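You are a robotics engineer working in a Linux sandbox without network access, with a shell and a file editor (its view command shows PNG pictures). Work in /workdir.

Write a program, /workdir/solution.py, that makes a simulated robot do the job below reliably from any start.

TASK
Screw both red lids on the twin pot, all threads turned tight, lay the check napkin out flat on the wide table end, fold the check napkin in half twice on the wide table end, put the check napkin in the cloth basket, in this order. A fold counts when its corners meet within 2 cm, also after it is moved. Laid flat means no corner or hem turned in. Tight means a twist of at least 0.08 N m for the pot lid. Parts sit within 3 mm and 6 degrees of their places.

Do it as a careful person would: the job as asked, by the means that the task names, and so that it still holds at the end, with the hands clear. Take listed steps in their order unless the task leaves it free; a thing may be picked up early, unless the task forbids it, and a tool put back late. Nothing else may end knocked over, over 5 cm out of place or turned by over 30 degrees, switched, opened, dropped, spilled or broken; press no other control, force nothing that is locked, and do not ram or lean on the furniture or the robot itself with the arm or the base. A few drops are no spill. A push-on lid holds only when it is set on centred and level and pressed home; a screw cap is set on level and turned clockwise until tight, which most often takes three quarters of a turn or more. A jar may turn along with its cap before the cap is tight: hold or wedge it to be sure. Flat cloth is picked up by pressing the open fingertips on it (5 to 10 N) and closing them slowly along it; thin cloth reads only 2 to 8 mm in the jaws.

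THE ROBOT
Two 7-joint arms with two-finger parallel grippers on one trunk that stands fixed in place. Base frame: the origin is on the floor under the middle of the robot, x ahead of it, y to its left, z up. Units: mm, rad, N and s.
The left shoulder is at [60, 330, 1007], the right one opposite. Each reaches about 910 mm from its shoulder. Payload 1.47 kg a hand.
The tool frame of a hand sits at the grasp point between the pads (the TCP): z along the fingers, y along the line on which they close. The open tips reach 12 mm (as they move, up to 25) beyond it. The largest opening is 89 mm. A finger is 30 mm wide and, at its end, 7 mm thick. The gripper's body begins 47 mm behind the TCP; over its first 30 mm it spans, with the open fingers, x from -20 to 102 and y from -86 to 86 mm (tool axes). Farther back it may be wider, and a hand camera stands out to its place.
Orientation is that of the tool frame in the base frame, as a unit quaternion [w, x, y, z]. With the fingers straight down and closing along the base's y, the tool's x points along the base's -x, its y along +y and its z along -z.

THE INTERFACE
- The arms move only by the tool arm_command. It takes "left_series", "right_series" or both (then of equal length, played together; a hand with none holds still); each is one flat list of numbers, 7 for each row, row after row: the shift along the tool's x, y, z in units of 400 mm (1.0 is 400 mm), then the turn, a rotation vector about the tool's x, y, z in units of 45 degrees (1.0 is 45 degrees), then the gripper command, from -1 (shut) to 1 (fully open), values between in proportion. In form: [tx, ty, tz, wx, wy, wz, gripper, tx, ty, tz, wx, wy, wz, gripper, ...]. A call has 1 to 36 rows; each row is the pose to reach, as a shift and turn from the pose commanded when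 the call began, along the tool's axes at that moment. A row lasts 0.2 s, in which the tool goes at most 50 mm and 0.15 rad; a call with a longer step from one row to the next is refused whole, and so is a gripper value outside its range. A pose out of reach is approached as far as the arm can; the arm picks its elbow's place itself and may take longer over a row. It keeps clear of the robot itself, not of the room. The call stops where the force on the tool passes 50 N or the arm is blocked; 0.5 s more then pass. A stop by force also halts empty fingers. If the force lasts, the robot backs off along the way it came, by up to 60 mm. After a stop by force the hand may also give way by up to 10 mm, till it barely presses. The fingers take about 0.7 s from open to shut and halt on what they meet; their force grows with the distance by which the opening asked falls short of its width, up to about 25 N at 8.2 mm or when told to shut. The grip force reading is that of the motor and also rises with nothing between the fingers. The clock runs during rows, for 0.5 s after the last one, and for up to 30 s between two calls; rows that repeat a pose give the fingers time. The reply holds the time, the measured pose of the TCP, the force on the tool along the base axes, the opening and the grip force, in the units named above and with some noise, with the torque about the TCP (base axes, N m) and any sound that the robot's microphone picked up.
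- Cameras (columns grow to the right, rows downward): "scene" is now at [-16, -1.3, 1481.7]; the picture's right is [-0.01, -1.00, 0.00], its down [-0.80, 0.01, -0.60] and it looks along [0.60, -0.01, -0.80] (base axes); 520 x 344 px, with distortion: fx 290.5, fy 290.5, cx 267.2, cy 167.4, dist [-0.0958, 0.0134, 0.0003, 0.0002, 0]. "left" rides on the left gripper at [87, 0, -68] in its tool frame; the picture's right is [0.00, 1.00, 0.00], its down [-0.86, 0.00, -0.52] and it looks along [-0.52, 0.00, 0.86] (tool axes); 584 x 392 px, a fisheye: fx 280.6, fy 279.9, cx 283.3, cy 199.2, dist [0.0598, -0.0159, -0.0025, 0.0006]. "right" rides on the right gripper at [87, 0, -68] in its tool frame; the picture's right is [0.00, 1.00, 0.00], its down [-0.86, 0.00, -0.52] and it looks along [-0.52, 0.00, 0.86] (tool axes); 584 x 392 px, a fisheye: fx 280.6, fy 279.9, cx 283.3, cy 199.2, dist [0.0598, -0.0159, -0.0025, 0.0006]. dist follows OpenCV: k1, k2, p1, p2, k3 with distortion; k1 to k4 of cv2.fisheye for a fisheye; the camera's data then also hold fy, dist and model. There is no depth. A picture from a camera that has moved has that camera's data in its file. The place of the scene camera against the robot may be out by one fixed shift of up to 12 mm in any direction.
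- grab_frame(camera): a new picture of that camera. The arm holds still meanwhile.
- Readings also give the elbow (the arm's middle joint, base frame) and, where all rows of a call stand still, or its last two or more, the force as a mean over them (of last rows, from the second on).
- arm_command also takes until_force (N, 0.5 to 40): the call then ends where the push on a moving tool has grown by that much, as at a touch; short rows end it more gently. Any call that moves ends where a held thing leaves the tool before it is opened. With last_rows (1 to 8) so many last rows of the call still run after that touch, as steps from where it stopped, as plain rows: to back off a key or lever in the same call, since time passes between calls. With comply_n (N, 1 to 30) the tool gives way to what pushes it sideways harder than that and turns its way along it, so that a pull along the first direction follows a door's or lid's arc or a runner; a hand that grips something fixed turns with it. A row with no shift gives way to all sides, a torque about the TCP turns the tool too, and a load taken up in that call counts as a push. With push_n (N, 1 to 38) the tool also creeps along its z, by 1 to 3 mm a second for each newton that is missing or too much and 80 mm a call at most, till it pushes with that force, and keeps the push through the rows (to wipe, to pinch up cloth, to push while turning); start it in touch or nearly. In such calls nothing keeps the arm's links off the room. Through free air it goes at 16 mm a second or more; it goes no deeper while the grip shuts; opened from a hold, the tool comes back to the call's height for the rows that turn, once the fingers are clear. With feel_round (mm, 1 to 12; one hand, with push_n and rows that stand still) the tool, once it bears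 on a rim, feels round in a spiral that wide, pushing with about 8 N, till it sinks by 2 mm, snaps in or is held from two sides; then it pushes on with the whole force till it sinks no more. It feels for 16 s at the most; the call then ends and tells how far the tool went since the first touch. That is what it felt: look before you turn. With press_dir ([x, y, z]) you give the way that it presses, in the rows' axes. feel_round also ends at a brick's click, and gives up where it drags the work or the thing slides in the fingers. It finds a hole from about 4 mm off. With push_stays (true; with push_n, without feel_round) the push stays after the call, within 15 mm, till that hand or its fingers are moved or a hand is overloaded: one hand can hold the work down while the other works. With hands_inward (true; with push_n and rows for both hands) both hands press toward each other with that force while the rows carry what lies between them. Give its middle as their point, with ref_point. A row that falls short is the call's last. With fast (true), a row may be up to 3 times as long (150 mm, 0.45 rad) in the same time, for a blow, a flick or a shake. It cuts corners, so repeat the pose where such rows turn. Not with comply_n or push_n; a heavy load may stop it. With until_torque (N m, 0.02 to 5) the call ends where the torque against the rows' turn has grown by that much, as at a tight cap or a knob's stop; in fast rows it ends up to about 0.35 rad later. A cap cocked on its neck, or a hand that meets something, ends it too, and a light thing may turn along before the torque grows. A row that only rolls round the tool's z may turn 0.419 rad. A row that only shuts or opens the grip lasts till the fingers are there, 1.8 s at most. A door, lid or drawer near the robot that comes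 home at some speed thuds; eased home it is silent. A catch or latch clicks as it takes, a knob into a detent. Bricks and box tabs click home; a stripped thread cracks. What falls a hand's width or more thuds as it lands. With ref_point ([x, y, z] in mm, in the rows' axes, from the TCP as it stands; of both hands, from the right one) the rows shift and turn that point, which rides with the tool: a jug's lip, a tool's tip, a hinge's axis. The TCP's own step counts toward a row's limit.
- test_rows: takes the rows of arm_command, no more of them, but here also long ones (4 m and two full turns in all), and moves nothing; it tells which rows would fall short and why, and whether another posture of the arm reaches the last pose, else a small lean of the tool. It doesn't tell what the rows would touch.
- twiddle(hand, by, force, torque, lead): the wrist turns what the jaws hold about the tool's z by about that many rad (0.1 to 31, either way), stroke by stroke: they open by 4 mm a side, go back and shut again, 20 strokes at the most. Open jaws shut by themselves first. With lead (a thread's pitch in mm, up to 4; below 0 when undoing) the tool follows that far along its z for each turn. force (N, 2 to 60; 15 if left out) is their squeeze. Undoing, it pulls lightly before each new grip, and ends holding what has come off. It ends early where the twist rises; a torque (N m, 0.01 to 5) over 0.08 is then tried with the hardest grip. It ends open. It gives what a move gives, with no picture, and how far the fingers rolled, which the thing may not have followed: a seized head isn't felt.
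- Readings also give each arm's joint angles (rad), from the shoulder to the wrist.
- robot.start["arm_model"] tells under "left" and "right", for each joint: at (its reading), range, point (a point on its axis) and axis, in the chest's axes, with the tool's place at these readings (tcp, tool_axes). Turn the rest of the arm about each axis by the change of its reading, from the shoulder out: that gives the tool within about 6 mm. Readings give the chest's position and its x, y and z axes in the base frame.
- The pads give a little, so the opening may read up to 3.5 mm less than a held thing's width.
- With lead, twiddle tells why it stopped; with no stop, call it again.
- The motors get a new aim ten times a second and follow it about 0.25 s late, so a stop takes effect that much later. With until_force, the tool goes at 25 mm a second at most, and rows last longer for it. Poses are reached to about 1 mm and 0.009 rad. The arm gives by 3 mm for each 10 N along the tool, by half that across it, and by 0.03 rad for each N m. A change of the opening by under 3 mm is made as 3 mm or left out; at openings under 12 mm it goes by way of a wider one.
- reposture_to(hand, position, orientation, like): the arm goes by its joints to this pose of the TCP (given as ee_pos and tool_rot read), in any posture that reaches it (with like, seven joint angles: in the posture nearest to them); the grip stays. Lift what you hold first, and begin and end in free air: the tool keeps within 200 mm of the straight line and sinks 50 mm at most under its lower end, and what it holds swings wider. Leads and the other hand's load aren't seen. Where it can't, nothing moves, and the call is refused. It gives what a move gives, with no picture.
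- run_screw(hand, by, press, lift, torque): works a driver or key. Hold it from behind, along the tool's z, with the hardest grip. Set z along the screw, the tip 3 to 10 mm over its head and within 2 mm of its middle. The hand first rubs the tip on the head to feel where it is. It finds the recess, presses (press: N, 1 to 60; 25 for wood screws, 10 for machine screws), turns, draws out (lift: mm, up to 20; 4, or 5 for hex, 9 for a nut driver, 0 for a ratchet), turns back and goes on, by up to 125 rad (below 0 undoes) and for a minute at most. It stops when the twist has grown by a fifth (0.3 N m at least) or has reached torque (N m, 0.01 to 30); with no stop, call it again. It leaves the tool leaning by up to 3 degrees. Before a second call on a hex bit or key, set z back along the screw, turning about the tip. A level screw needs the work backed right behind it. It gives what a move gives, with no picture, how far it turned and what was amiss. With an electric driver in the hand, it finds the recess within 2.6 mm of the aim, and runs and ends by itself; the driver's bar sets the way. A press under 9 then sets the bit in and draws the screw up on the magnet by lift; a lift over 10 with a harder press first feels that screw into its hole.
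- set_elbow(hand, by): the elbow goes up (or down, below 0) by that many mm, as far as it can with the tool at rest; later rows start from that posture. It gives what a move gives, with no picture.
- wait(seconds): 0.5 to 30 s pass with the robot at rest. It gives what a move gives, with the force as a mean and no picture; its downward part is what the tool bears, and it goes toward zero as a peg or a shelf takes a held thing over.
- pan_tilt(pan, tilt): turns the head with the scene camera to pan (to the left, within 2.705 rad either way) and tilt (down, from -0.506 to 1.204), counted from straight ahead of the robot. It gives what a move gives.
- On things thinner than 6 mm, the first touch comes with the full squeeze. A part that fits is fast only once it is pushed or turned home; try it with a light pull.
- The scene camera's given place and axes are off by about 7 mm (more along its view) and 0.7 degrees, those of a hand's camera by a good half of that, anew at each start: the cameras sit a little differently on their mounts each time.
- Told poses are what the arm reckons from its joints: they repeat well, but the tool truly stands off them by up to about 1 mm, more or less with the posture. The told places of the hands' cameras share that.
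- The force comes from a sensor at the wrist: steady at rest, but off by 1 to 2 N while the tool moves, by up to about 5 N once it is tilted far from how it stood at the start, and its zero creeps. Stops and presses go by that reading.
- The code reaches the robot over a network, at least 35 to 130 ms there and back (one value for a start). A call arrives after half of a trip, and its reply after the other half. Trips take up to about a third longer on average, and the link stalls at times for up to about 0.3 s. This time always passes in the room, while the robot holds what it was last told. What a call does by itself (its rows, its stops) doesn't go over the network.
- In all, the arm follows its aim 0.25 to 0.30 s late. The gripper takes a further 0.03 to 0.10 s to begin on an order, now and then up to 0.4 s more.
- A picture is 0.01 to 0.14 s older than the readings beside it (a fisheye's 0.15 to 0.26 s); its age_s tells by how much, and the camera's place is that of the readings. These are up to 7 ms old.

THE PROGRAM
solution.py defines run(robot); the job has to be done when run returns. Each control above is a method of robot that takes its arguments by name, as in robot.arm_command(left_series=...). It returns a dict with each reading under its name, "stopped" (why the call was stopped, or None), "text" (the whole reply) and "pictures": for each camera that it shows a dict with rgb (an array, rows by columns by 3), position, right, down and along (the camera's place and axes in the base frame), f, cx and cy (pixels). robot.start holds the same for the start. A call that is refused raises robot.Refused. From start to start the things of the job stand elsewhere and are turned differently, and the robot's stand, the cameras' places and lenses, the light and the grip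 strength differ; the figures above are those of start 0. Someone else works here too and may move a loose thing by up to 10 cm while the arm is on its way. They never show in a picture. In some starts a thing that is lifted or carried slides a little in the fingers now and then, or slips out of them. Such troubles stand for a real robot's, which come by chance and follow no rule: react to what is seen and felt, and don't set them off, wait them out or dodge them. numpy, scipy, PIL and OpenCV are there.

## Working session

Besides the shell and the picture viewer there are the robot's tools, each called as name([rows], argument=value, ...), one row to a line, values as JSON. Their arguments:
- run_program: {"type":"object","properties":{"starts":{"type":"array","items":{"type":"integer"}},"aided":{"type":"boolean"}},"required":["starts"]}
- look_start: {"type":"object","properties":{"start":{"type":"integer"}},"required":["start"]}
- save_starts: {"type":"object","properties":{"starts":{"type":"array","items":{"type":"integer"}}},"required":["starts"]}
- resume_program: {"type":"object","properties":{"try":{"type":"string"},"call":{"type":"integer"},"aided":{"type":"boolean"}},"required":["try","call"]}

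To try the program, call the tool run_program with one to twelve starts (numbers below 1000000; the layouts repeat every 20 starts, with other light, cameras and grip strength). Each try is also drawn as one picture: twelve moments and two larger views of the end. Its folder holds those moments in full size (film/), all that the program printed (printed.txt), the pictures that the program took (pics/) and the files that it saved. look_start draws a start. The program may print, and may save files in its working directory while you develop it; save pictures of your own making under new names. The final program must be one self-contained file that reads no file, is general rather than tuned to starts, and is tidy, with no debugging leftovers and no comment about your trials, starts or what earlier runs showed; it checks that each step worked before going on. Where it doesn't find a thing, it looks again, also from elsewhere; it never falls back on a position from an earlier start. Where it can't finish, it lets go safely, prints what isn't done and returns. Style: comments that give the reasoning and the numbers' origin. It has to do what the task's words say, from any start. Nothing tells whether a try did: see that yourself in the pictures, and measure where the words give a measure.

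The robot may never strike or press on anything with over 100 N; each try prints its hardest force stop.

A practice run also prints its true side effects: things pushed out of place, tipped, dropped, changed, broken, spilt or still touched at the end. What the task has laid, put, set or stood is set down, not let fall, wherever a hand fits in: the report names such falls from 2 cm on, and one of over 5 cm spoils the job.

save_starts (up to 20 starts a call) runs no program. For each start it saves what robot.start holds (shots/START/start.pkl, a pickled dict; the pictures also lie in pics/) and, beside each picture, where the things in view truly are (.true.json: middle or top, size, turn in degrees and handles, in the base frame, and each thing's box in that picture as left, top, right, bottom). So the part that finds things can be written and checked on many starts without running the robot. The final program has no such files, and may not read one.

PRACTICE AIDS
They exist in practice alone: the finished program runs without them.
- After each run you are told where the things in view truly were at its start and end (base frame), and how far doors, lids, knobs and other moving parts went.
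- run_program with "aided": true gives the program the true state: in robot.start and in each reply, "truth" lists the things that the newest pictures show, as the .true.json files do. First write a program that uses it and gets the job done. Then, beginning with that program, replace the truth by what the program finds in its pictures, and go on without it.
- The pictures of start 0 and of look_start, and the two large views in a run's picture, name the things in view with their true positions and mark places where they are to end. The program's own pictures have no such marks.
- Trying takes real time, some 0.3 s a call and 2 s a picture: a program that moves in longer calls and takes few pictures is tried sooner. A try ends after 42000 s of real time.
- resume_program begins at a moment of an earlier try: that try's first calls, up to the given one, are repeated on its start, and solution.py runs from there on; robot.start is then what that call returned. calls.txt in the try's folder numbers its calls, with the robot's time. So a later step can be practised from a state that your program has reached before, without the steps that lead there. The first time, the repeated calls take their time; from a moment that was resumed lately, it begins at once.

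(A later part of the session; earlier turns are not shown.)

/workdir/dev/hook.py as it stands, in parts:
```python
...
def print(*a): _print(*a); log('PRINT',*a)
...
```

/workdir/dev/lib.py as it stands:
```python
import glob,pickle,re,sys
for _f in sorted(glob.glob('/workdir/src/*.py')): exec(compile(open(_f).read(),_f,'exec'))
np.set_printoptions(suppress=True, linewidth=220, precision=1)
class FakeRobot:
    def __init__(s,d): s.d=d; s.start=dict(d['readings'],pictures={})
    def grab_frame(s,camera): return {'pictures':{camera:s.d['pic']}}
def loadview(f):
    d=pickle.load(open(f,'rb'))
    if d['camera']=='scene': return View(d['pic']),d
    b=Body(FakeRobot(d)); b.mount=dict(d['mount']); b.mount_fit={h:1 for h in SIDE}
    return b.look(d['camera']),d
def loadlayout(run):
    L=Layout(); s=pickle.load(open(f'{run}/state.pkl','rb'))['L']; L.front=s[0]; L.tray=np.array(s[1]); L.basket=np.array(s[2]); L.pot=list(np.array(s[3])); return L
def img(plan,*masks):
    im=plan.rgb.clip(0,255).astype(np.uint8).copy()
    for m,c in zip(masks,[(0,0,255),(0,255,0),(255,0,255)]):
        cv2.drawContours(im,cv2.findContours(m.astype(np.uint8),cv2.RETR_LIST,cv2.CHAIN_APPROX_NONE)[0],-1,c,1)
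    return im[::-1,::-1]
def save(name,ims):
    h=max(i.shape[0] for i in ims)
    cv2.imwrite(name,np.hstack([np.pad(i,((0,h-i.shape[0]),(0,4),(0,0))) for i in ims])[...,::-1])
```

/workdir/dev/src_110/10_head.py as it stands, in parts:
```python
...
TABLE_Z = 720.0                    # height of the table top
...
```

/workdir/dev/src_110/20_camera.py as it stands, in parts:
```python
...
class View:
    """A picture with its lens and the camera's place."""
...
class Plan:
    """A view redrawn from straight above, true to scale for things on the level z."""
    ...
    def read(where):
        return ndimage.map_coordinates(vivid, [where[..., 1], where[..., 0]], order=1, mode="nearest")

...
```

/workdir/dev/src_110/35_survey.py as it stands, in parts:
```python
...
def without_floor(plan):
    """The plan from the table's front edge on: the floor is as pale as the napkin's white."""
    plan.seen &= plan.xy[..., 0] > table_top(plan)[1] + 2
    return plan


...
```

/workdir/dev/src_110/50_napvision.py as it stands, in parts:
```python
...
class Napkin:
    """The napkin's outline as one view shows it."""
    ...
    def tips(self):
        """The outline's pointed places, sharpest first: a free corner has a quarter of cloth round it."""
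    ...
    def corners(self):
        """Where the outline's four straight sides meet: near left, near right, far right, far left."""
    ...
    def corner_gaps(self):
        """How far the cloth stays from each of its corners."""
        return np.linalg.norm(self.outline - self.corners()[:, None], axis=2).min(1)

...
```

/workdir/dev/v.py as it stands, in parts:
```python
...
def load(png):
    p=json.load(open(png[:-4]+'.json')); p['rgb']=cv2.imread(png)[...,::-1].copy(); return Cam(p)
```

View /tmp/stages0.png

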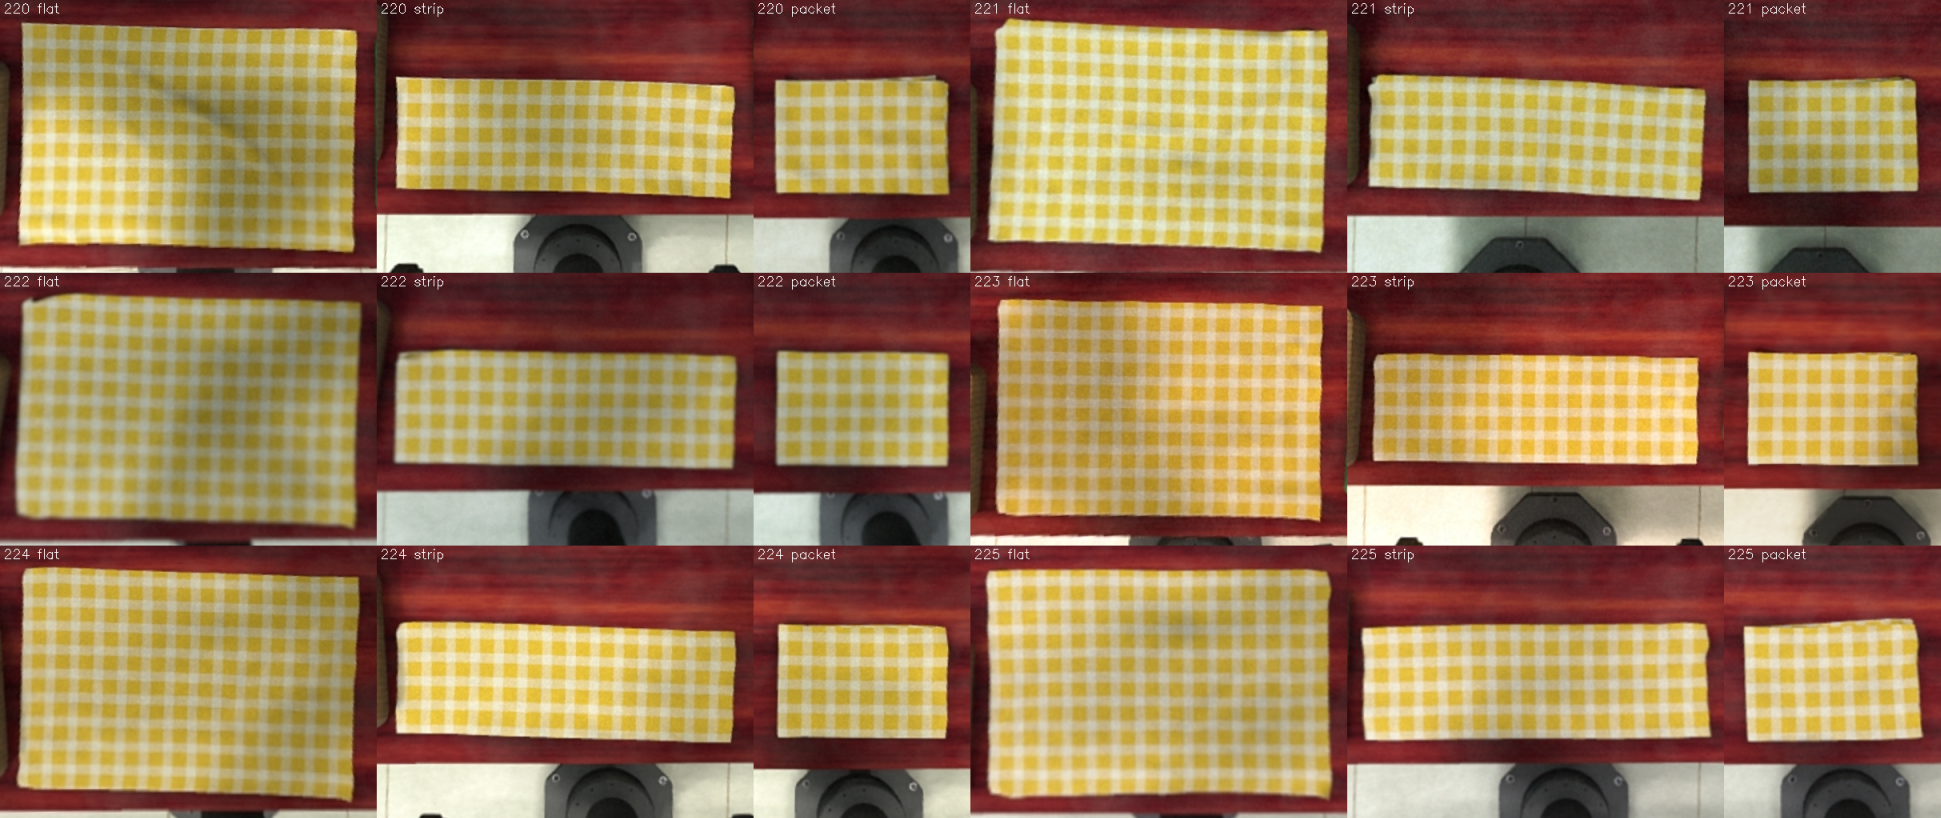

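View /tmp/stages1.png

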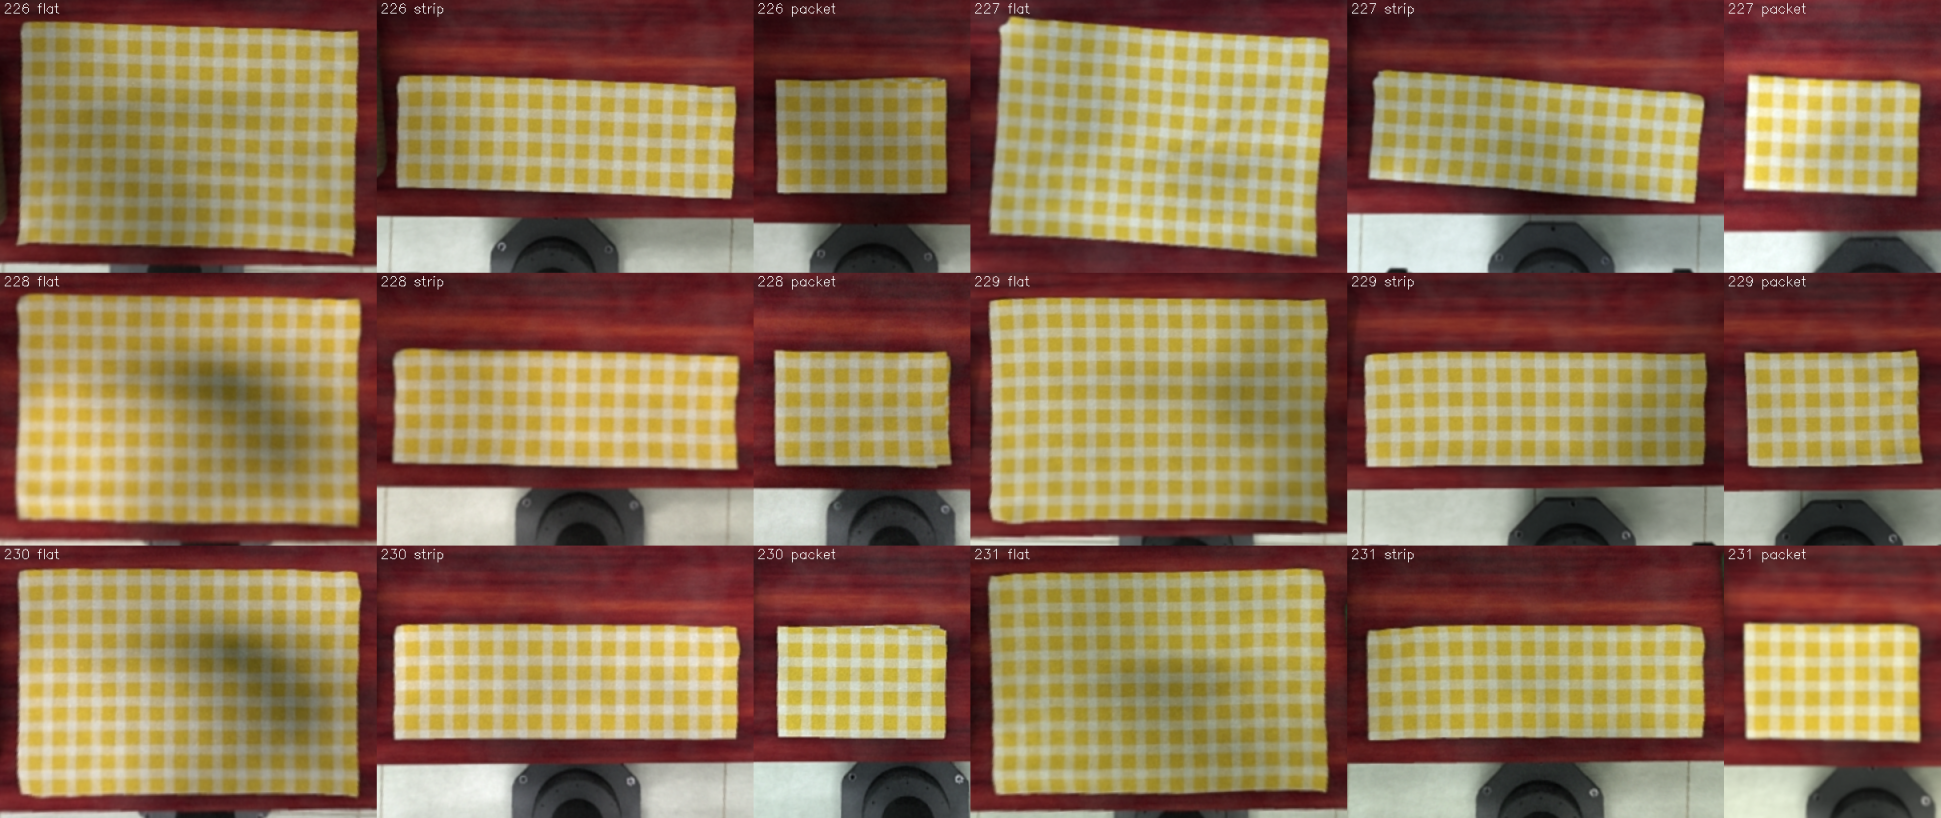

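```bash
cd /workdir && cmp solution.py dev/final_110.py && echo same && wc -l solution.py && python3 -m py_compile solution.py && echo compiles; grep -n -i -E "open\(|pickle|truth|np\.load|imread|imwrite|\.save\(|start ?[0-9]+|run [0-9]+|trial|debug|TODO" solution.py | head -30; ls runs | tail -20
```

```text
same
1800 solution.py
compiles
1332:def hangs_open(body):
1357:            if LONG - 90 < span < LONG + 10 and hangs_open(body):
109_start201
109_start202
109_start203
109_start207
109_start209
109_start211
109_start213
110_start220
110_start221
110_start222
110_start223
110_start224
110_start225
110_start226
110_start227
110_start228
110_start229
110_start230
110_start231
111_start228
```

```bash
cd /workdir && cat dev/stages.py
```

```text
exec(open('/workdir/dev/lib.py').read())
import json
from PIL import Image
def view(f):
    p=json.load(open(f[:-3]+'json')); p['rgb']=np.array(Image.open(f).convert('RGB')); return View(p)
def nap(v,half):
    aim=v.place+v.axes[2]*(TABLE_Z-v.place[2])/v.axes[2][2]
    n=Napkin(without_floor(Plan(v,aim[:2],(330,400),TABLE_Z+2,2.0)))
    return Napkin(without_floor(Plan(v,n.middle,half)))
rows=[]
for run in sorted(glob.glob(f'runs/{sys.argv[1]}*')):
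    fs=sorted(glob.glob(run+'/pics/*.png'),key=lambda f:int(f.split('/')[-1].split('_')[0])); ims=[]; s=run[-3:]
    for k,half,name in ((-11,(170,235),'flat'),(-9,(170,235),'strip'),(-5,(170,135),'packet')):
        try:
            n=nap(view(fs[k]),half); c=n.corners(); s+=f' | {name} {side_lengths(c).round().astype(int).tolist()}'
            if name=='flat': s+=f' area {n.area/LONG/SHORT:.2f} gaps {n.corner_gaps().round().astype(int).tolist()}'
            im=np.ascontiguousarray(img(n.plan)); im=cv2.resize(im,(2*half[1]+1,2*half[0]+1))
        except Setback as e: im=np.zeros((2*half[0]+1,2*half[1]+1,3),np.uint8); s+=f' {e}'
        cv2.putText(im,run[-3:]+' '+name,(4,16),0,0.55,(255,255,255),1); ims.append(im)
    print(s); rows.append(np.hstack(ims))
for i in range(0,len(rows),6):
    part=rows[i:i+6]; part+= [np.zeros_like(rows[0])]*(6-len(part))
    sheet=np.vstack([np.hstack(part[j:j+2]) for j in range(0,6,2)])
    cv2.imwrite(f'/tmp/stages{i//6}.png',cv2.resize(sheet,None,fx=0.8,fy=0.8,interpolation=cv2.INTER_AREA)[...,::-1])
```

```bash
cd /workdir && for s in 221 222 227; do echo == $s; cat runs/110_start$s/printed.txt | head -40; ls runs/110_start$s/pics/*.png | sort -V | tail -16 | tr '\n' ' '; echo; ls runs/110_start$s; done
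```

```text
== 221
lids: the lid is not in the fingers
napkin: after the second fold the corners lie some 60 mm apart
done
runs/110_start221/pics/312_right.png runs/110_start221/pics/324_right.png runs/110_start221/pics/328_right.png runs/110_start221/pics/335_right.png runs/110_start221/pics/337_right.png runs/110_start221/pics/350_right.png runs/110_start221/pics/352_right.png runs/110_start221/pics/366_right.png runs/110_start221/pics/369_right.png runs/110_start221/pics/373_right.png runs/110_start221/pics/374_left.png runs/110_start221/pics/389_right.png runs/110_start221/pics/391_right.png runs/110_start221/pics/393_left.png runs/110_start221/pics/402_left.png runs/110_start221/pics/404_left.png 
calls.txt
film
film.png
pics
printed.txt
solution.py
== 222
done
runs/110_start222/pics/172_scene.png runs/110_start222/pics/178_right.png runs/110_start222/pics/185_right.png runs/110_start222/pics/187_left.png runs/110_start222/pics/191_left.png runs/110_start222/pics/205_left.png runs/110_start222/pics/207_left.png runs/110_start222/pics/222_left.png runs/110_start222/pics/225_left.png runs/110_start222/pics/230_left.png runs/110_start222/pics/231_right.png runs/110_start222/pics/247_left.png runs/110_start222/pics/250_left.png runs/110_start222/pics/252_left.png runs/110_start222/pics/262_left.png runs/110_start222/pics/264_left.png 
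calls.txt
film
film.png
pics
printed.txt
solution.py
== 227
lids: the lid has slid in the fingers
lids: the lid is not in the fingers
done
runs/110_start227/pics/216_right.png runs/110_start227/pics/229_right.png runs/110_start227/pics/231_right.png runs/110_start227/pics/239_right.png runs/110_start227/pics/241_right.png runs/110_start227/pics/254_right.png runs/110_start227/pics/258_right.png runs/110_start227/pics/272_right.png runs/110_start227/pics/274_right.png runs/110_start227/pics/278_left.png runs/110_start227/pics/279_right.png runs/110_start227/pics/295_left.png runs/110_start227/pics/298_left.png runs/110_start227/pics/300_left.png runs/110_start227/pics/310_left.png runs/110_start227/pics/312_left.png 
calls.txt
film
film.png
pics
printed.txt
solution.py
```

```bash
cd /workdir && ls src && cat src/60_* | head -330
```

```text
10_head.py
20_camera.py
30_body.py
35_survey.py
40_lidvision.py
45_lids.py
50_napvision.py
60_spread.py
70_fold.py
80_basket.py
90_main.py


# ---------------------------------------------------------------- holding the napkin

AHEAD, LEFTWARD = np.array([1.0, 0.0]), np.array([0.0, 1.0])
ANY_WAY = heading(np.arange(0, 180, 15))
HELD = 0.7          # the jaws read 1.6 or more with cloth between them, and 0 without


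def overview(body, layout):
    """The napkin from high over the gap, or from other sides if need be; the layout is renewed too."""
    centre = layout.spot(TABLE_DEPTH / 2)
    for hand, height, lean in (("right", 420, 20), ("left", 440, 20), ("right", 520, 28)):
        with suppress(Setback):
            view = body.look_at(hand, above(layout.spot(120), 0), height, lean=lean, alone=True)
            # A napkin that lies on the tray or in the basket may hide them; they then keep their places.
            with suppress(Setback):
                layout.survey(view, centre, (260, 560))
            return Napkin(Plan(view, layout.spot(8 + 210), (210, 520)))    # from just behind the front edge on
    raise Setback("the napkin is nowhere in view")


def close_look(body, hand, place, alone=False):
    """The napkin round that place, from straight above so that raised cloth isn't seen displaced."""
    return Napkin(Plan(body.look_at(hand, above(place, 0), 260, lean=12, alone=alone), place, 170))


def two_views(body, near, height, lean, floor=0.0):
    """The napkin near that place, seen with the camera turned toward the robot and away from it.

    A hand camera's tilt shifts what it sees by up to 10 mm; in the mean of the two views that cancels."""
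    hand = "left" if near[1] > 60 else "right"
    back = np.clip(180 - 170 * SIDE[hand], *(arm_bearing(hand, near) + np.array([15, 345])))
    views = [body.look_at(hand, above(near, 0), height, *how, alone=True) for how in ((180, lean), (back, 0))]
    return [Napkin(without_floor(Plan(view, near, (220, 330), TABLE_Z + floor + 2))) for view in views]


def mean_corners(views):
    return np.mean([napkin.corners() for napkin in views], 0)


def check_held(body, *hands):
    if any(body.opening(hand) < HELD for hand in hands):
        raise Setback("the napkin is not in the fingers")


def touch_down(body, poses):
    """Bring the fingertips down to just over the cloth; from the basket's height on, by feel."""
    def at(pose, height):
        return pose.shifted([0, 0, height - drawn_back(pose.opening)])

    body.move({hand: [leaning(hand, at(pose, 100)), at(pose, BASKET_HEIGHT + 10)] for hand, pose in poses.items()}, rows=2)
    if body.move({hand: [at(pose, 6)] for hand, pose in poses.items()}, step=5, until_force=8):
        raise Setback("a finger landed on something")


def pinch(body, poses, force=6):
    """Press the open fingertips on the cloth and close them slowly along it."""
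    touch_down(body, poses)
    level = {hand: replace(pose, tip=np.array([*pose.tip[:2], body.pose(hand).tip[2]])) for hand, pose in poses.items()}
    # Slowly is under 5 mm a row, 25 mm a second.
    openings = [PINCH] * 5 + list(np.linspace(PINCH, 0, 8))
    body.move({hand: [replace(pose, opening=opening) for opening in openings] for hand, pose in level.items()}, push_n=force)
    # Friction may hold the jaws ajar till they are off the table; each newton has bent the arm by 0.8 mm.
    body.move({hand: [body.pose(hand).shifted([0, 0, 3 + 0.8 * force])] for hand in poses}, rows=3)
    check_held(body, *poses)


def carried(body, hand, place, height, yaw=None):
    """The hand with its fingertips there, upright or leaning ahead as far as reach demands."""
    pose = replace(body.pose(hand), tip=above(place, height), lean=(0.0, 0.0))
    return leaning(hand, pose if yaw is None else replace(pose, yaw=yaw), AHEAD)


def carry_both(body, layout, span, stations, yaws=None, aside=0.0, **how):
    """Take both hands, span apart, through stations of (distance behind the front edge, height)."""
    body.move({hand: [carried(body, hand, layout.spot(behind, aside + side * span / 2), height, (yaws or {}).get(hand))
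                      for behind, height in stations] for hand, side in SIDE.items()}, **how)
    check_held(body, *SIDE)


def hand_span(body):
    return distance(body.pose("left").tip, body.pose("right").tip)


def let_go(body, *hands, away=(0.0, 0.0)):
    """Open just enough to free the pleat, and rise off it."""
    body.grip(hands, PINCH + 14)
    body.move({hand: [leaning(hand, body.pose(hand).shifted([*away, 60]))] for hand in hands}, step=25)


def part_hands(body, *hands):
    """Hands that stand close move sideways first, or their cameras would meet as they turn."""
    if hands and hand_span(body) < 260:
        body.move({hand: [leaning(hand, body.pose(hand).shifted([0, 260 / len(hands) * SIDE[hand], 50]))] for hand in hands})


def put_down(body, layout):
    """Lay what is held on the middle of the table, and clear the hands away."""
    holding = [hand for hand in SIDE if body.asked[hand] == 0 and body.opening(hand) >= HELD]
    empty = [hand for hand in SIDE if hand not in holding]
    if empty:
        let_go(body, *empty)
        part_hands(body, *empty)
        body.park(*empty)
    if holding:
        poses = {hand: body.pose(hand) for hand in holding}
        middle = np.mean([pose.tip for pose in poses.values()], 0)
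        narrow = min(1.0, (layout.gap - 160) / hand_span(body))
        # Hands that stand close keep the lean that holds their wrists apart.
        close = hand_span(body) < 130
        body.move({hand: [leaning(hand, Pose(above(layout.spot(170) + narrow * (pose.tip - middle)[:2], height),
                                             pose.yaw, np.multiply(close, pose.lean)), AHEAD)
                          for height in (max(middle[2] - TABLE_Z, 70), 20)] for hand, pose in poses.items()}, step=25)
        let_go(body, *holding)
        part_hands(body, *holding)


def recover(body, layout, setback):
    """Say what went wrong and free the hands; a stop on the way leaves them less far to go."""
    print("napkin:", setback)
    for _ in range(3):
        with suppress(Setback):
            return put_down(body, layout)


# ---------------------------------------------------------------- spreading the napkin

NEAR_HEM = 25.0     # where the spread napkin begins, behind the table's front edge
OVERHANG = 8.0      # the hem then hangs 50 mm over the edge; at 90 its weight would draw the napkin off
# Joint angles that hold a hand level with the elbow up. Left to itself it may swing 300 mm out to the side.
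LEVEL_POSTURE = (0.5, 0.1, -0.5, 2.7, 2.0, 1.6, -2.8)


def hang(body, layout, behind, height, yaws=None):
    """Hang the napkin taut between the hands; returns how far apart they then are."""
    poses = {hand: body.pose(hand) for hand in SIDE}
    # Unless told otherwise the hands turn as the line between them does, so that the cloth isn't twisted.
    turn = 90 - bearing(poses["left"].tip - poses["right"].tip)
    yaws = {hand: np.clip(pose.yaw + turn, 70, 290) for hand, pose in poses.items()} | (yaws or {})
    carry_both(body, layout, hand_span(body) - 10, [(150, max(height, 220)), (behind, height)], yaws, step=35)
    carry_both(body, layout, DIAGONAL, [(behind, height)], step=5, until_force=1.5)
    return hand_span(body)


def pinch_tip(body, layout, hand, near, choose, closings, yaw=None):
    """Pinch the tip that choose picks from a close look near that place.

    With one fingertip on more layers than the other a pinch fails; it is then tried another way."""
    for attempt in range(3):
        napkin = close_look(body, hand, near)
        near = choose(napkin)
        pose = napkin.pinch_near(layout, hand, near, closings, yaw, margin=2 + 4 * attempt)
        with suppress(Setback):
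            return pinch(body, {hand: pose})
        let_go(body, hand)
        closings = heading(pose.yaw + np.arange(-45, 46, 15))
    raise Setback("the pinch takes no cloth")


def catch_lowest(body, layout, holder):
    """Hang the napkin from one hand, over the table, and shut the other on its lowest corner."""
    free = OTHER[holder]
    place, toward = np.array([max(layout.front + 100, 620), 0.0]), heading(-65 * SIDE[free])

    def level(tip, back, aside=0):
        return Pose(tip + [*aside * across(toward) - back * toward, 0], 180 + bearing(toward), 95 * toward, OPEN)

    held, height = body.pose(holder), 700
    body.move({holder: [leaning(holder, held.shifted([0, 0, 60])),
                        leaning(holder, Pose(above(place, height), np.clip(held.yaw, 120, 240)))],
               free: body.way_to(free, parked(free))}, step=35)
    body.reposture(free, level(above(place, 225), 150, -110 * SIDE[free]), LEVEL_POSTURE)
    for attempt in range(4):
        views = []
        for aside in (-110, 110):
            body.go(free, level(above(place, 225), 150, aside * SIDE[free]), rest=3)
            views.append(body.look(free))
        corner, miss = lowest_corner(views, place, toward)
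        check_held(body, holder)
        if corner is None:
            height -= 100
        elif miss < 20 + 6 * attempt and distance(corner[:2], place) < 130:
            body.go(free, level(corner + [0, 0, 6], 110), step=35)
            body.go(free, level(corner + [0, 0, 6], -25), step=20)
            body.grip([free], 0, rows=5)
            if body.opening(free) >= HELD:
                return
            body.go(free, level(corner, 150), step=25)
        # Turned, the napkin shows its corners from another side.
        body.go(holder, leaning(holder, Pose(above(place, max(height, 500)), (180, 110, 250, 180)[attempt])))
    raise Setback("the hanging napkin's corner can't be caught")


def swap_to_flap(body, layout):
    """Lay the stretched diagonal down, and move one hand on to the corner of the upper half.

    The halves hang together. Drawn over the front edge, their corners come last and lie out flat."""
    span = min(hand_span(body) - 40, layout.gap - 45)
    carry_both(body, layout, span, [(-15, 290), (-15, 170), (215, 60), (275, BASKET_HEIGHT + 7)], aside=10, step=25, rest=2)
    flaps = Napkin(Plan(View(body.picture("scene")), layout.spot(150), (190, 290)))
    grips = {hand: body.pose(hand).tip[:2] for hand in SIDE}
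    middle = np.mean(list(grips.values()), 0)

    def flap_corner(napkin, hand):
        """On that hand's side, the point with the longest way round from grip to grip."""
        points = napkin.outline[SIDE[hand] * (napkin.outline[:, 1] - middle[1]) > 15]
        if not len(points):
            raise Setback("the halves don't lie out")
        return points[sum(np.linalg.norm(points - grip, axis=1) for grip in grips.values()).argmax()]

    corners = {hand: flap_corner(flaps, hand) for hand in SIDE}
    hems = {hand: unit(grips[OTHER[hand]] - corner) for hand, corner in corners.items()}
    hand = upper_half(flaps, np.mean(list(corners.values()), 0) + 85 * AHEAD)
    let_go(body, hand)
    pinch_tip(body, layout, hand, corners[hand], lambda napkin: flap_corner(napkin, hand),
              heading(bearing(hems[hand]) + np.array([90, 80, 100, 70, 110])), bearing(hems[hand]))
    return hand


def upper_half(flaps, overlap):
    """Where the halves overlap, the checks run along the upper one's long hem, 30 degrees off the fold."""
    return max(SIDE, key=lambda hand: flaps.stripes(overlap, heading(-62 * SIDE[hand])))


def hangs_open(body):
    """Whether the head sees the whole napkin hang between the hands, with nothing slung over the hem."""
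    axes = wall_axes(AHEAD)
    centre = axes @ (np.mean([body.pose(hand).tip for hand in SIDE], 0) - [0, 0, SHORT / 2])
    wall = Plan(View(body.picture("scene")).turned(axes), centre, (190, 260), centre[2])
    return Napkin(wall).area > 0.75 * LONG * SHORT


def take_long_hem(body, layout, napkin):
    """From a pinch at a tip of the heap, end with the napkin hanging open by a long hem.

    What hangs lowest is always a corner, and from a corner it is the opposite one."""
    # Of a napkin that lies folded, the far right corner is a loose one.
    tip = napkin.corners()[2] if napkin.corner_gaps().max() < 15 else napkin.tips()[0]
    holder = "left" if tip[1] > layout.spot(0)[1] else "right"
    body.park(OTHER[holder])
    pinch_tip(body, layout, holder, tip, lambda seen: min(seen.tips(), key=lambda place: distance(place, tip)), ANY_WAY)
    for _ in range(4):
        catch_lowest(body, layout, holder)
        holder = OTHER[holder]
        # A caught corner leaves the jaws on the camera's side, which so must face the other hand.
        # Each grip lies 15 to 35 mm in from its corner.
        if hang(body, layout, 150, 400, {hand: 180 - 90 * side for hand, side in SIDE.items()}) > DIAGONAL - 60:
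            holder = swap_to_flap(body, layout)
            span = hang(body, layout, 260, SHORT + 20, {OTHER[holder]: 180 + 90 * SIDE[holder]})
            if LONG - 90 < span < LONG + 10 and hangs_open(body):
                return
        body.grip([OTHER[holder]], OPEN)
    raise Setback("found no long hem")


def take_near_hem(body, layout, napkin):
    """Pinch the two near corners of a napkin that is spread already."""
    ends = dict(zip(("left", "right"), napkin.corners()))
    along = unit(ends["left"] - ends["right"])
    square = heading(bearing(across(along)) + np.array([0, -10, 10]))
    pinch(body, {hand: napkin.pinch_near(layout, hand, end, square, 180 + 90 * SIDE[hand]) for hand, end in ends.items()})
    hang(body, layout, 260, SHORT + 20)


def lay_back(body, layout):
    """Draw the hanging napkin toward the robot, till the pinched hem can hang over the front edge."""
    span = hand_span(body) - 6
    carry_both(body, layout, span, [(315, SHORT + 5)], step=35, rest=2)
    carry_both(body, layout, span, [(255, 228), (195, 195), (40, 60), (-OVERHANG, 20)], step=22)
    let_go(body, *SIDE, away=(-10, 0))


def draw_out(body, layout, napkin):
    """Press near the far corners and slide them to their places; the near hem trails over the edge."""
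    far = dict(zip(("right", "left"), napkin.corners()[2:]))
    along = unit(far["left"] - far["right"])
    half = min(distance(*far.values()) + 24, LONG + 8) / 2
    ends = {hand: pinch_pose(layout, hand, layout.spot(NEAR_HEM + SHORT - 24, side * (half - 60)), LEFTWARD, yaw=180)
            for hand, side in SIDE.items()}
    starts = {hand: replace(end, tip=np.array([*far[hand] - 60 * SIDE[hand] * along + 24 * across(along), end.tip[2]]))
              for hand, end in ends.items()}
    touch_down(body, starts)
    slide(body, {hand: (ends[hand].tip - starts[hand].tip)[:2] for hand in SIDE})


def slide(body, shifts):
    """Press the fingertips on the cloth under them and slide it over the table, which has less friction."""
    body.move({hand: [body.pose(hand), body.pose(hand).shifted([*shift, 0])] for hand, shift in shifts.items()},
              rows=5, step=8, push_n=5.5)
    body.move({hand: [leaning(hand, body.pose(hand).shifted([0, 0, 50]))] for hand in shifts}, step=25)


def is_flat(napkin):
    """A hem turned in is a strip of 20 mm or more, and so is the gap at a corner turned in."""
    misfit = np.abs(side_lengths(napkin.corners()) - [LONG, SHORT, LONG, SHORT])
    return napkin.area > 0.96 * LONG * SHORT and misfit.max() < 15 and napkin.corner_gaps().max() < 15


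def corner_press(layout, hand, place, inward):
    """The shut hand with the lowest part of its fingertips on that place, or as near as leaves room to slide.

    If they can, the fingertips lie along a creased tip's ridge, and so press both of its ends."""
    for by, closing in product((0, 5, 10, 15), (unit(inward), LEFTWARD, AHEAD)):
        with suppress(Setback):
            spot = place + by * inward * LEFTWARD
            lean = pinch_pose(layout, hand, spot, closing, 0, 180).lean
            pose = pinch_pose(layout, hand, spot + 12 * lean / max(np.hypot(*lean), 10), closing, 0, 180)
            if layout.has_room(pose.shifted([*-6 * inward, 0])):
                return pose
    raise Setback("no room to press a corner")


# A corner's tip may keep a crease, 10 mm in from it. By how the tip points, this is the way of the
# finger that flattens it: (distance from the long hem, from the short hem, height) at each station.
# A tip that points down props up a tent. Its ridge is rolled inward over the tip, from right over the
# hem, since a hem that the finger leaves behind turns under. A tip that points up is swept outward.
STROKES = {"down": ((-1, 7, 11), (10, 7, 7.5), (15, 7, 3)),
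           "up": ((26, 26, 3), (16, 16, 3), (6, 6, 3)),
           "flat": ((23, 23, 6), (23, 23, 4), (23, 23, 3))}


def iron(body, layout, corners, curls, ends, by):
    """Press two opposite corners flat, and slide them apart so that the hems shift by that much."""
    # The first 2.5 mm at each end only take up slack; so does the way back from a tent, 12 mm.
    stretch = by / 1.5 + 2.5 * all(curls[index] != "down" for index in ends.values())
    paths, shifts = {}, {}
    for hand, index in ends.items():
        inward = np.sign(corners.mean(0) - corners[index])
        stroke = np.multiply(STROKES[curls[index]], [*inward, 1])
```

```bash
cd /workdir && cat > dev/tips.py <<'EOF'
exec(open('/workdir/dev/lib.py').read())
import json
from PIL import Image
def view(f):
    p=json.load(open(f[:-3]+'json')); p['rgb']=np.array(Image.open(f).convert('RGB')); return View(p)
def nap(v,half):
    aim=v.place+v.axes[2]*(TABLE_Z-v.place[2])/v.axes[2][2]
    n=Napkin(without_floor(Plan(v,aim[:2],(330,400),TABLE_Z+2,2.0)))
    return Napkin(without_floor(Plan(v,n.middle,half)))
rows=[]
for s in sys.argv[2:]:
    run=f'runs/{sys.argv[1]}_start{s}'
    fs=sorted(glob.glob(run+'/pics/*.png'),key=lambda f:int(f.split('/')[-1].split('_')[0]))
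    ims=[]
    for k in (-12,-11):
        v=view(fs[k]); n=nap(v,(170,235)); c=n.corners()
        print(s,fs[k].split('/')[-1],c.round().tolist(),n.corner_gaps().round(1))
        for i in range(4):
            p=Plan(v,c[i],(45,45),TABLE_Z+2,0.4)
            im=np.ascontiguousarray(img(p)); im=cv2.resize(im,(220,220))
            cv2.putText(im,f'{s} c{i} {fs[k].split("/")[-1][:3]}',(4,16),0,0.5,(255,255,255),1); ims.append(im)
    rows.append(np.hstack(ims))
cv2.imwrite('/tmp/tips.png',np.vstack(rows)[...,::-1])
EOF
python3 dev/tips.py 110 221 222 227 220; sed -n 330,420p src/60_spread.py; cat src/90_main.py
```

```text
221 337_right.png [[569.0, 118.0], [555.0, -300.0], [822.0, -304.0], [843.0, 109.0]] [2.8 1.6 2.2 9.7]
221 350_right.png [[563.0, 122.0], [549.0, -294.0], [818.0, -302.0], [836.0, 110.0]] [3.  1.3 1.9 9.7]
222 191_left.png [[349.0, 274.0], [352.0, -137.0], [628.0, -147.0], [624.0, 269.0]] [4.8 1.1 5.6 6.9]
222 205_left.png [[358.0, 292.0], [347.0, -129.0], [623.0, -139.0], [633.0, 280.0]] [7.3 1.  2.9 8.8]
227 241_right.png [[526.0, 229.0], [505.0, -173.0], [768.0, -189.0], [797.0, 216.0]] [1.4 2.2 2.6 5.2]
227 254_right.png [[535.0, 240.0], [507.0, -160.0], [772.0, -183.0], [802.0, 222.0]] [2.  1.9 2.  6.6]
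220 182_right.png [[404.0, 231.0], [400.0, -175.0], [671.0, -189.0], [675.0, 226.0]] [6.7 0.4 2.1 1.2]
220 195_right.png [[416.0, 231.0], [403.0, -180.0], [676.0, -186.0], [685.0, 229.0]] [0.3 1.  2.3 1.3]
        stroke = np.multiply(STROKES[curls[index]], [*inward, 1])
        press = corner_press(layout, hand, corners[index] + stroke[-1, :2], inward)
        paths[hand] = [press.shifted(station - [*stroke[-1, :2], 0]) for station in stroke]
        shifts[hand] = stretch * unit(corners[index] - corners.mean(0)) - 12 * (curls[index] == "down") * inward * AHEAD
    touch_down(body, {hand: path[0].shifted([0, 0, -6]) for hand, path in paths.items()})
    body.move({hand: path[1:] for hand, path in paths.items()}, rows=3)
    slide(body, shifts)


def curl(views, corners, index, before):
    """How a corner's tip points, as seen from across the napkin and from over it; before is its last stroke.

    A tent is 21 to 29 wide from across. A tip that stands up leans away from that camera and so looks
    sharp, but from above it is over 19 wide or leaves 100 square mm bare."""
    facing, over = views if index < 2 else views[::-1]
    widths = facing.bluntness(corners[index]), over.bluntness(corners[index])
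    if before in ("down", "up"):
        # One that stays blunt after a stroke needs the other one.
        return "flat" if max(widths) < 21 else {"down": "up", "up": "down"}[before]
    if widths[0] > 20.5:
        return "down"
    return "up" if widths[1] > 19 or before is None and over.corner_lacks()[index] > 90 else "flat"


def smooth(body, layout, middle):
    """Make the open napkin square and its corners flat, and return them.

    The weave keeps some shear from hanging by a diagonal. By as much the first fold's layers would lie
    apart, and from 4 mm on a pinch loses the lower one. A curled tip would turn in as its hem lands."""
    diagonals, curls = [{"left": 0, "right": 2}, {"left": 3, "right": 1}], [None] * 4
    for attempt, limit in enumerate((2, 2, 2.5, 2.5, 3, np.inf)):
        views = two_views(body, middle, 410, 0)
        corners, shear = mean_corners(views), np.mean([napkin.shear() for napkin in views])
        curls = [curl(views, corners, index, curls[index]) if attempt < 4 else "flat" for index in range(4)]
        # A round tip leaves up to 200 square mm bare, a corner that is turned in 290 or more.
        lacks = np.mean([napkin.corner_lacks() for napkin in views], 0)
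        if any(lack > 240 and way == "flat" for lack, way in zip(lacks, curls)):
            raise Setback("a corner is turned in")
        longer, shorter = diagonals if shear > 0 else diagonals[::-1]
        strokes = [(ends, by) for ends, by in ((longer, 0), (shorter, abs(shear)))
                   if by > limit or any(curls[index] != "flat" for index in ends.values())]
        if not strokes:
            return corners
        for ends, by in strokes:
            iron(body, layout, corners, curls, ends, by)


def spread(body, layout):
    """Work from any heap to a napkin that lies flat and square, and return its corners."""
    take, draws, untried = None, 0, True
    for _ in range(24):
        try:
            napkin = overview(body, layout)
            corners = napkin.corners()
            if draws and corners[2:, 0].min() < layout.front + NEAR_HEM + SHORT - 14:
                draws -= 1
                draw_out(body, layout, napkin)
            elif untried and is_flat(napkin) and corners[:, 0].min() > layout.front + 10:
                untried = False
                return smooth(body, layout, napkin.middle)
            else:
                # A napkin that is nearly open is only laid again; if that didn't do, it is hung out anew.
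                take = take_near_hem if napkin.area > 0.85 * LONG * SHORT and take is not take_near_hem else take_long_hem
                take(body, layout, napkin)
                lay_back(body, layout)
                draws, untried = 2, True
        except Setback as setback:
            recover(body, layout, setback)
            draws = 0
    raise Setback("the napkin doesn't come to lie flat")


# ---------------------------------------------------------------- the job

ROUNDS = 6
# The task allows 20 mm between the corners; the rest is for what the pictures don't tell.
STRIP_LIMIT, PACKET_LIMIT = 15.0, 13.0


def find_layout(body):
    """The table as the head sees it, else as a hand does. The head ends looking at the table."""
    layout = Layout()
    body.park(*SIDE)
    body.robot.pan_tilt(pan=0.0, tilt=0.92)
    for camera in ("scene", *SIDE):
        with suppress(Setback):
            view = (View(body.picture(camera)) if camera == "scene"
                    else body.look_at(camera, above((600, 0), 0), 480, lean=24, alone=True))
            layout.survey(view, (620, 0), (380, 850))
            return layout
    raise Setback("the table with the tray and the basket is not in view")


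def require(what, error, limit):
    if error > limit:
        raise Setback(f"{what} the corners lie some {error:.0f} mm apart")


def stow_napkin(body, layout, slack):
    """One round from spreading to the basket, with every result measured."""
    fold_lengthwise(body, layout, spread(body, layout))
    strip = measure(body, layout.spot(NEAR_HEM + SHORT / 4))
    require("after the first fold", strip_error(strip), STRIP_LIMIT + slack)
    fold_crosswise(body, layout, strip)
    packet = measure(body, layout.spot(NEAR_HEM + SHORT / 4, 70))
    require("after the second fold", packet_error(packet), PACKET_LIMIT + slack)
    packet = measure(body, put_in_basket(body, layout, packet), BASKET_FLOOR + 2)
    if min(depth_in(layout.basket, corner) for corner in packet) < -5:
        raise Setback("the napkin doesn't lie inside the basket")
    require("in the basket", packet_error(packet), PACKET_LIMIT + 3 + slack)


def do_napkin(body, layout):
    overview(body, layout)
    make_room(body, layout)
    for done in range(ROUNDS):
        try:
            # Each round is a little less strict, since a near miss is likelier to count than not.
            return stow_napkin(body, layout, slack=1.5 * done)
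        except Setback as setback:
            recover(body, layout, setback)
    raise Setback("no round came out right")


def run(robot):
    body, undone = Body(robot), ["screwing the lids on", "folding the napkin into the basket"]
    try:
        layout = find_layout(body)
        for step in (screw_lids, do_napkin):
            step(body, layout)
            undone.pop(0)
        print("done")
    except Setback as setback:
        print(f"not done: {'; '.join(undone)} ({setback})")
    with suppress(Setback):
        body.park(*SIDE)
```

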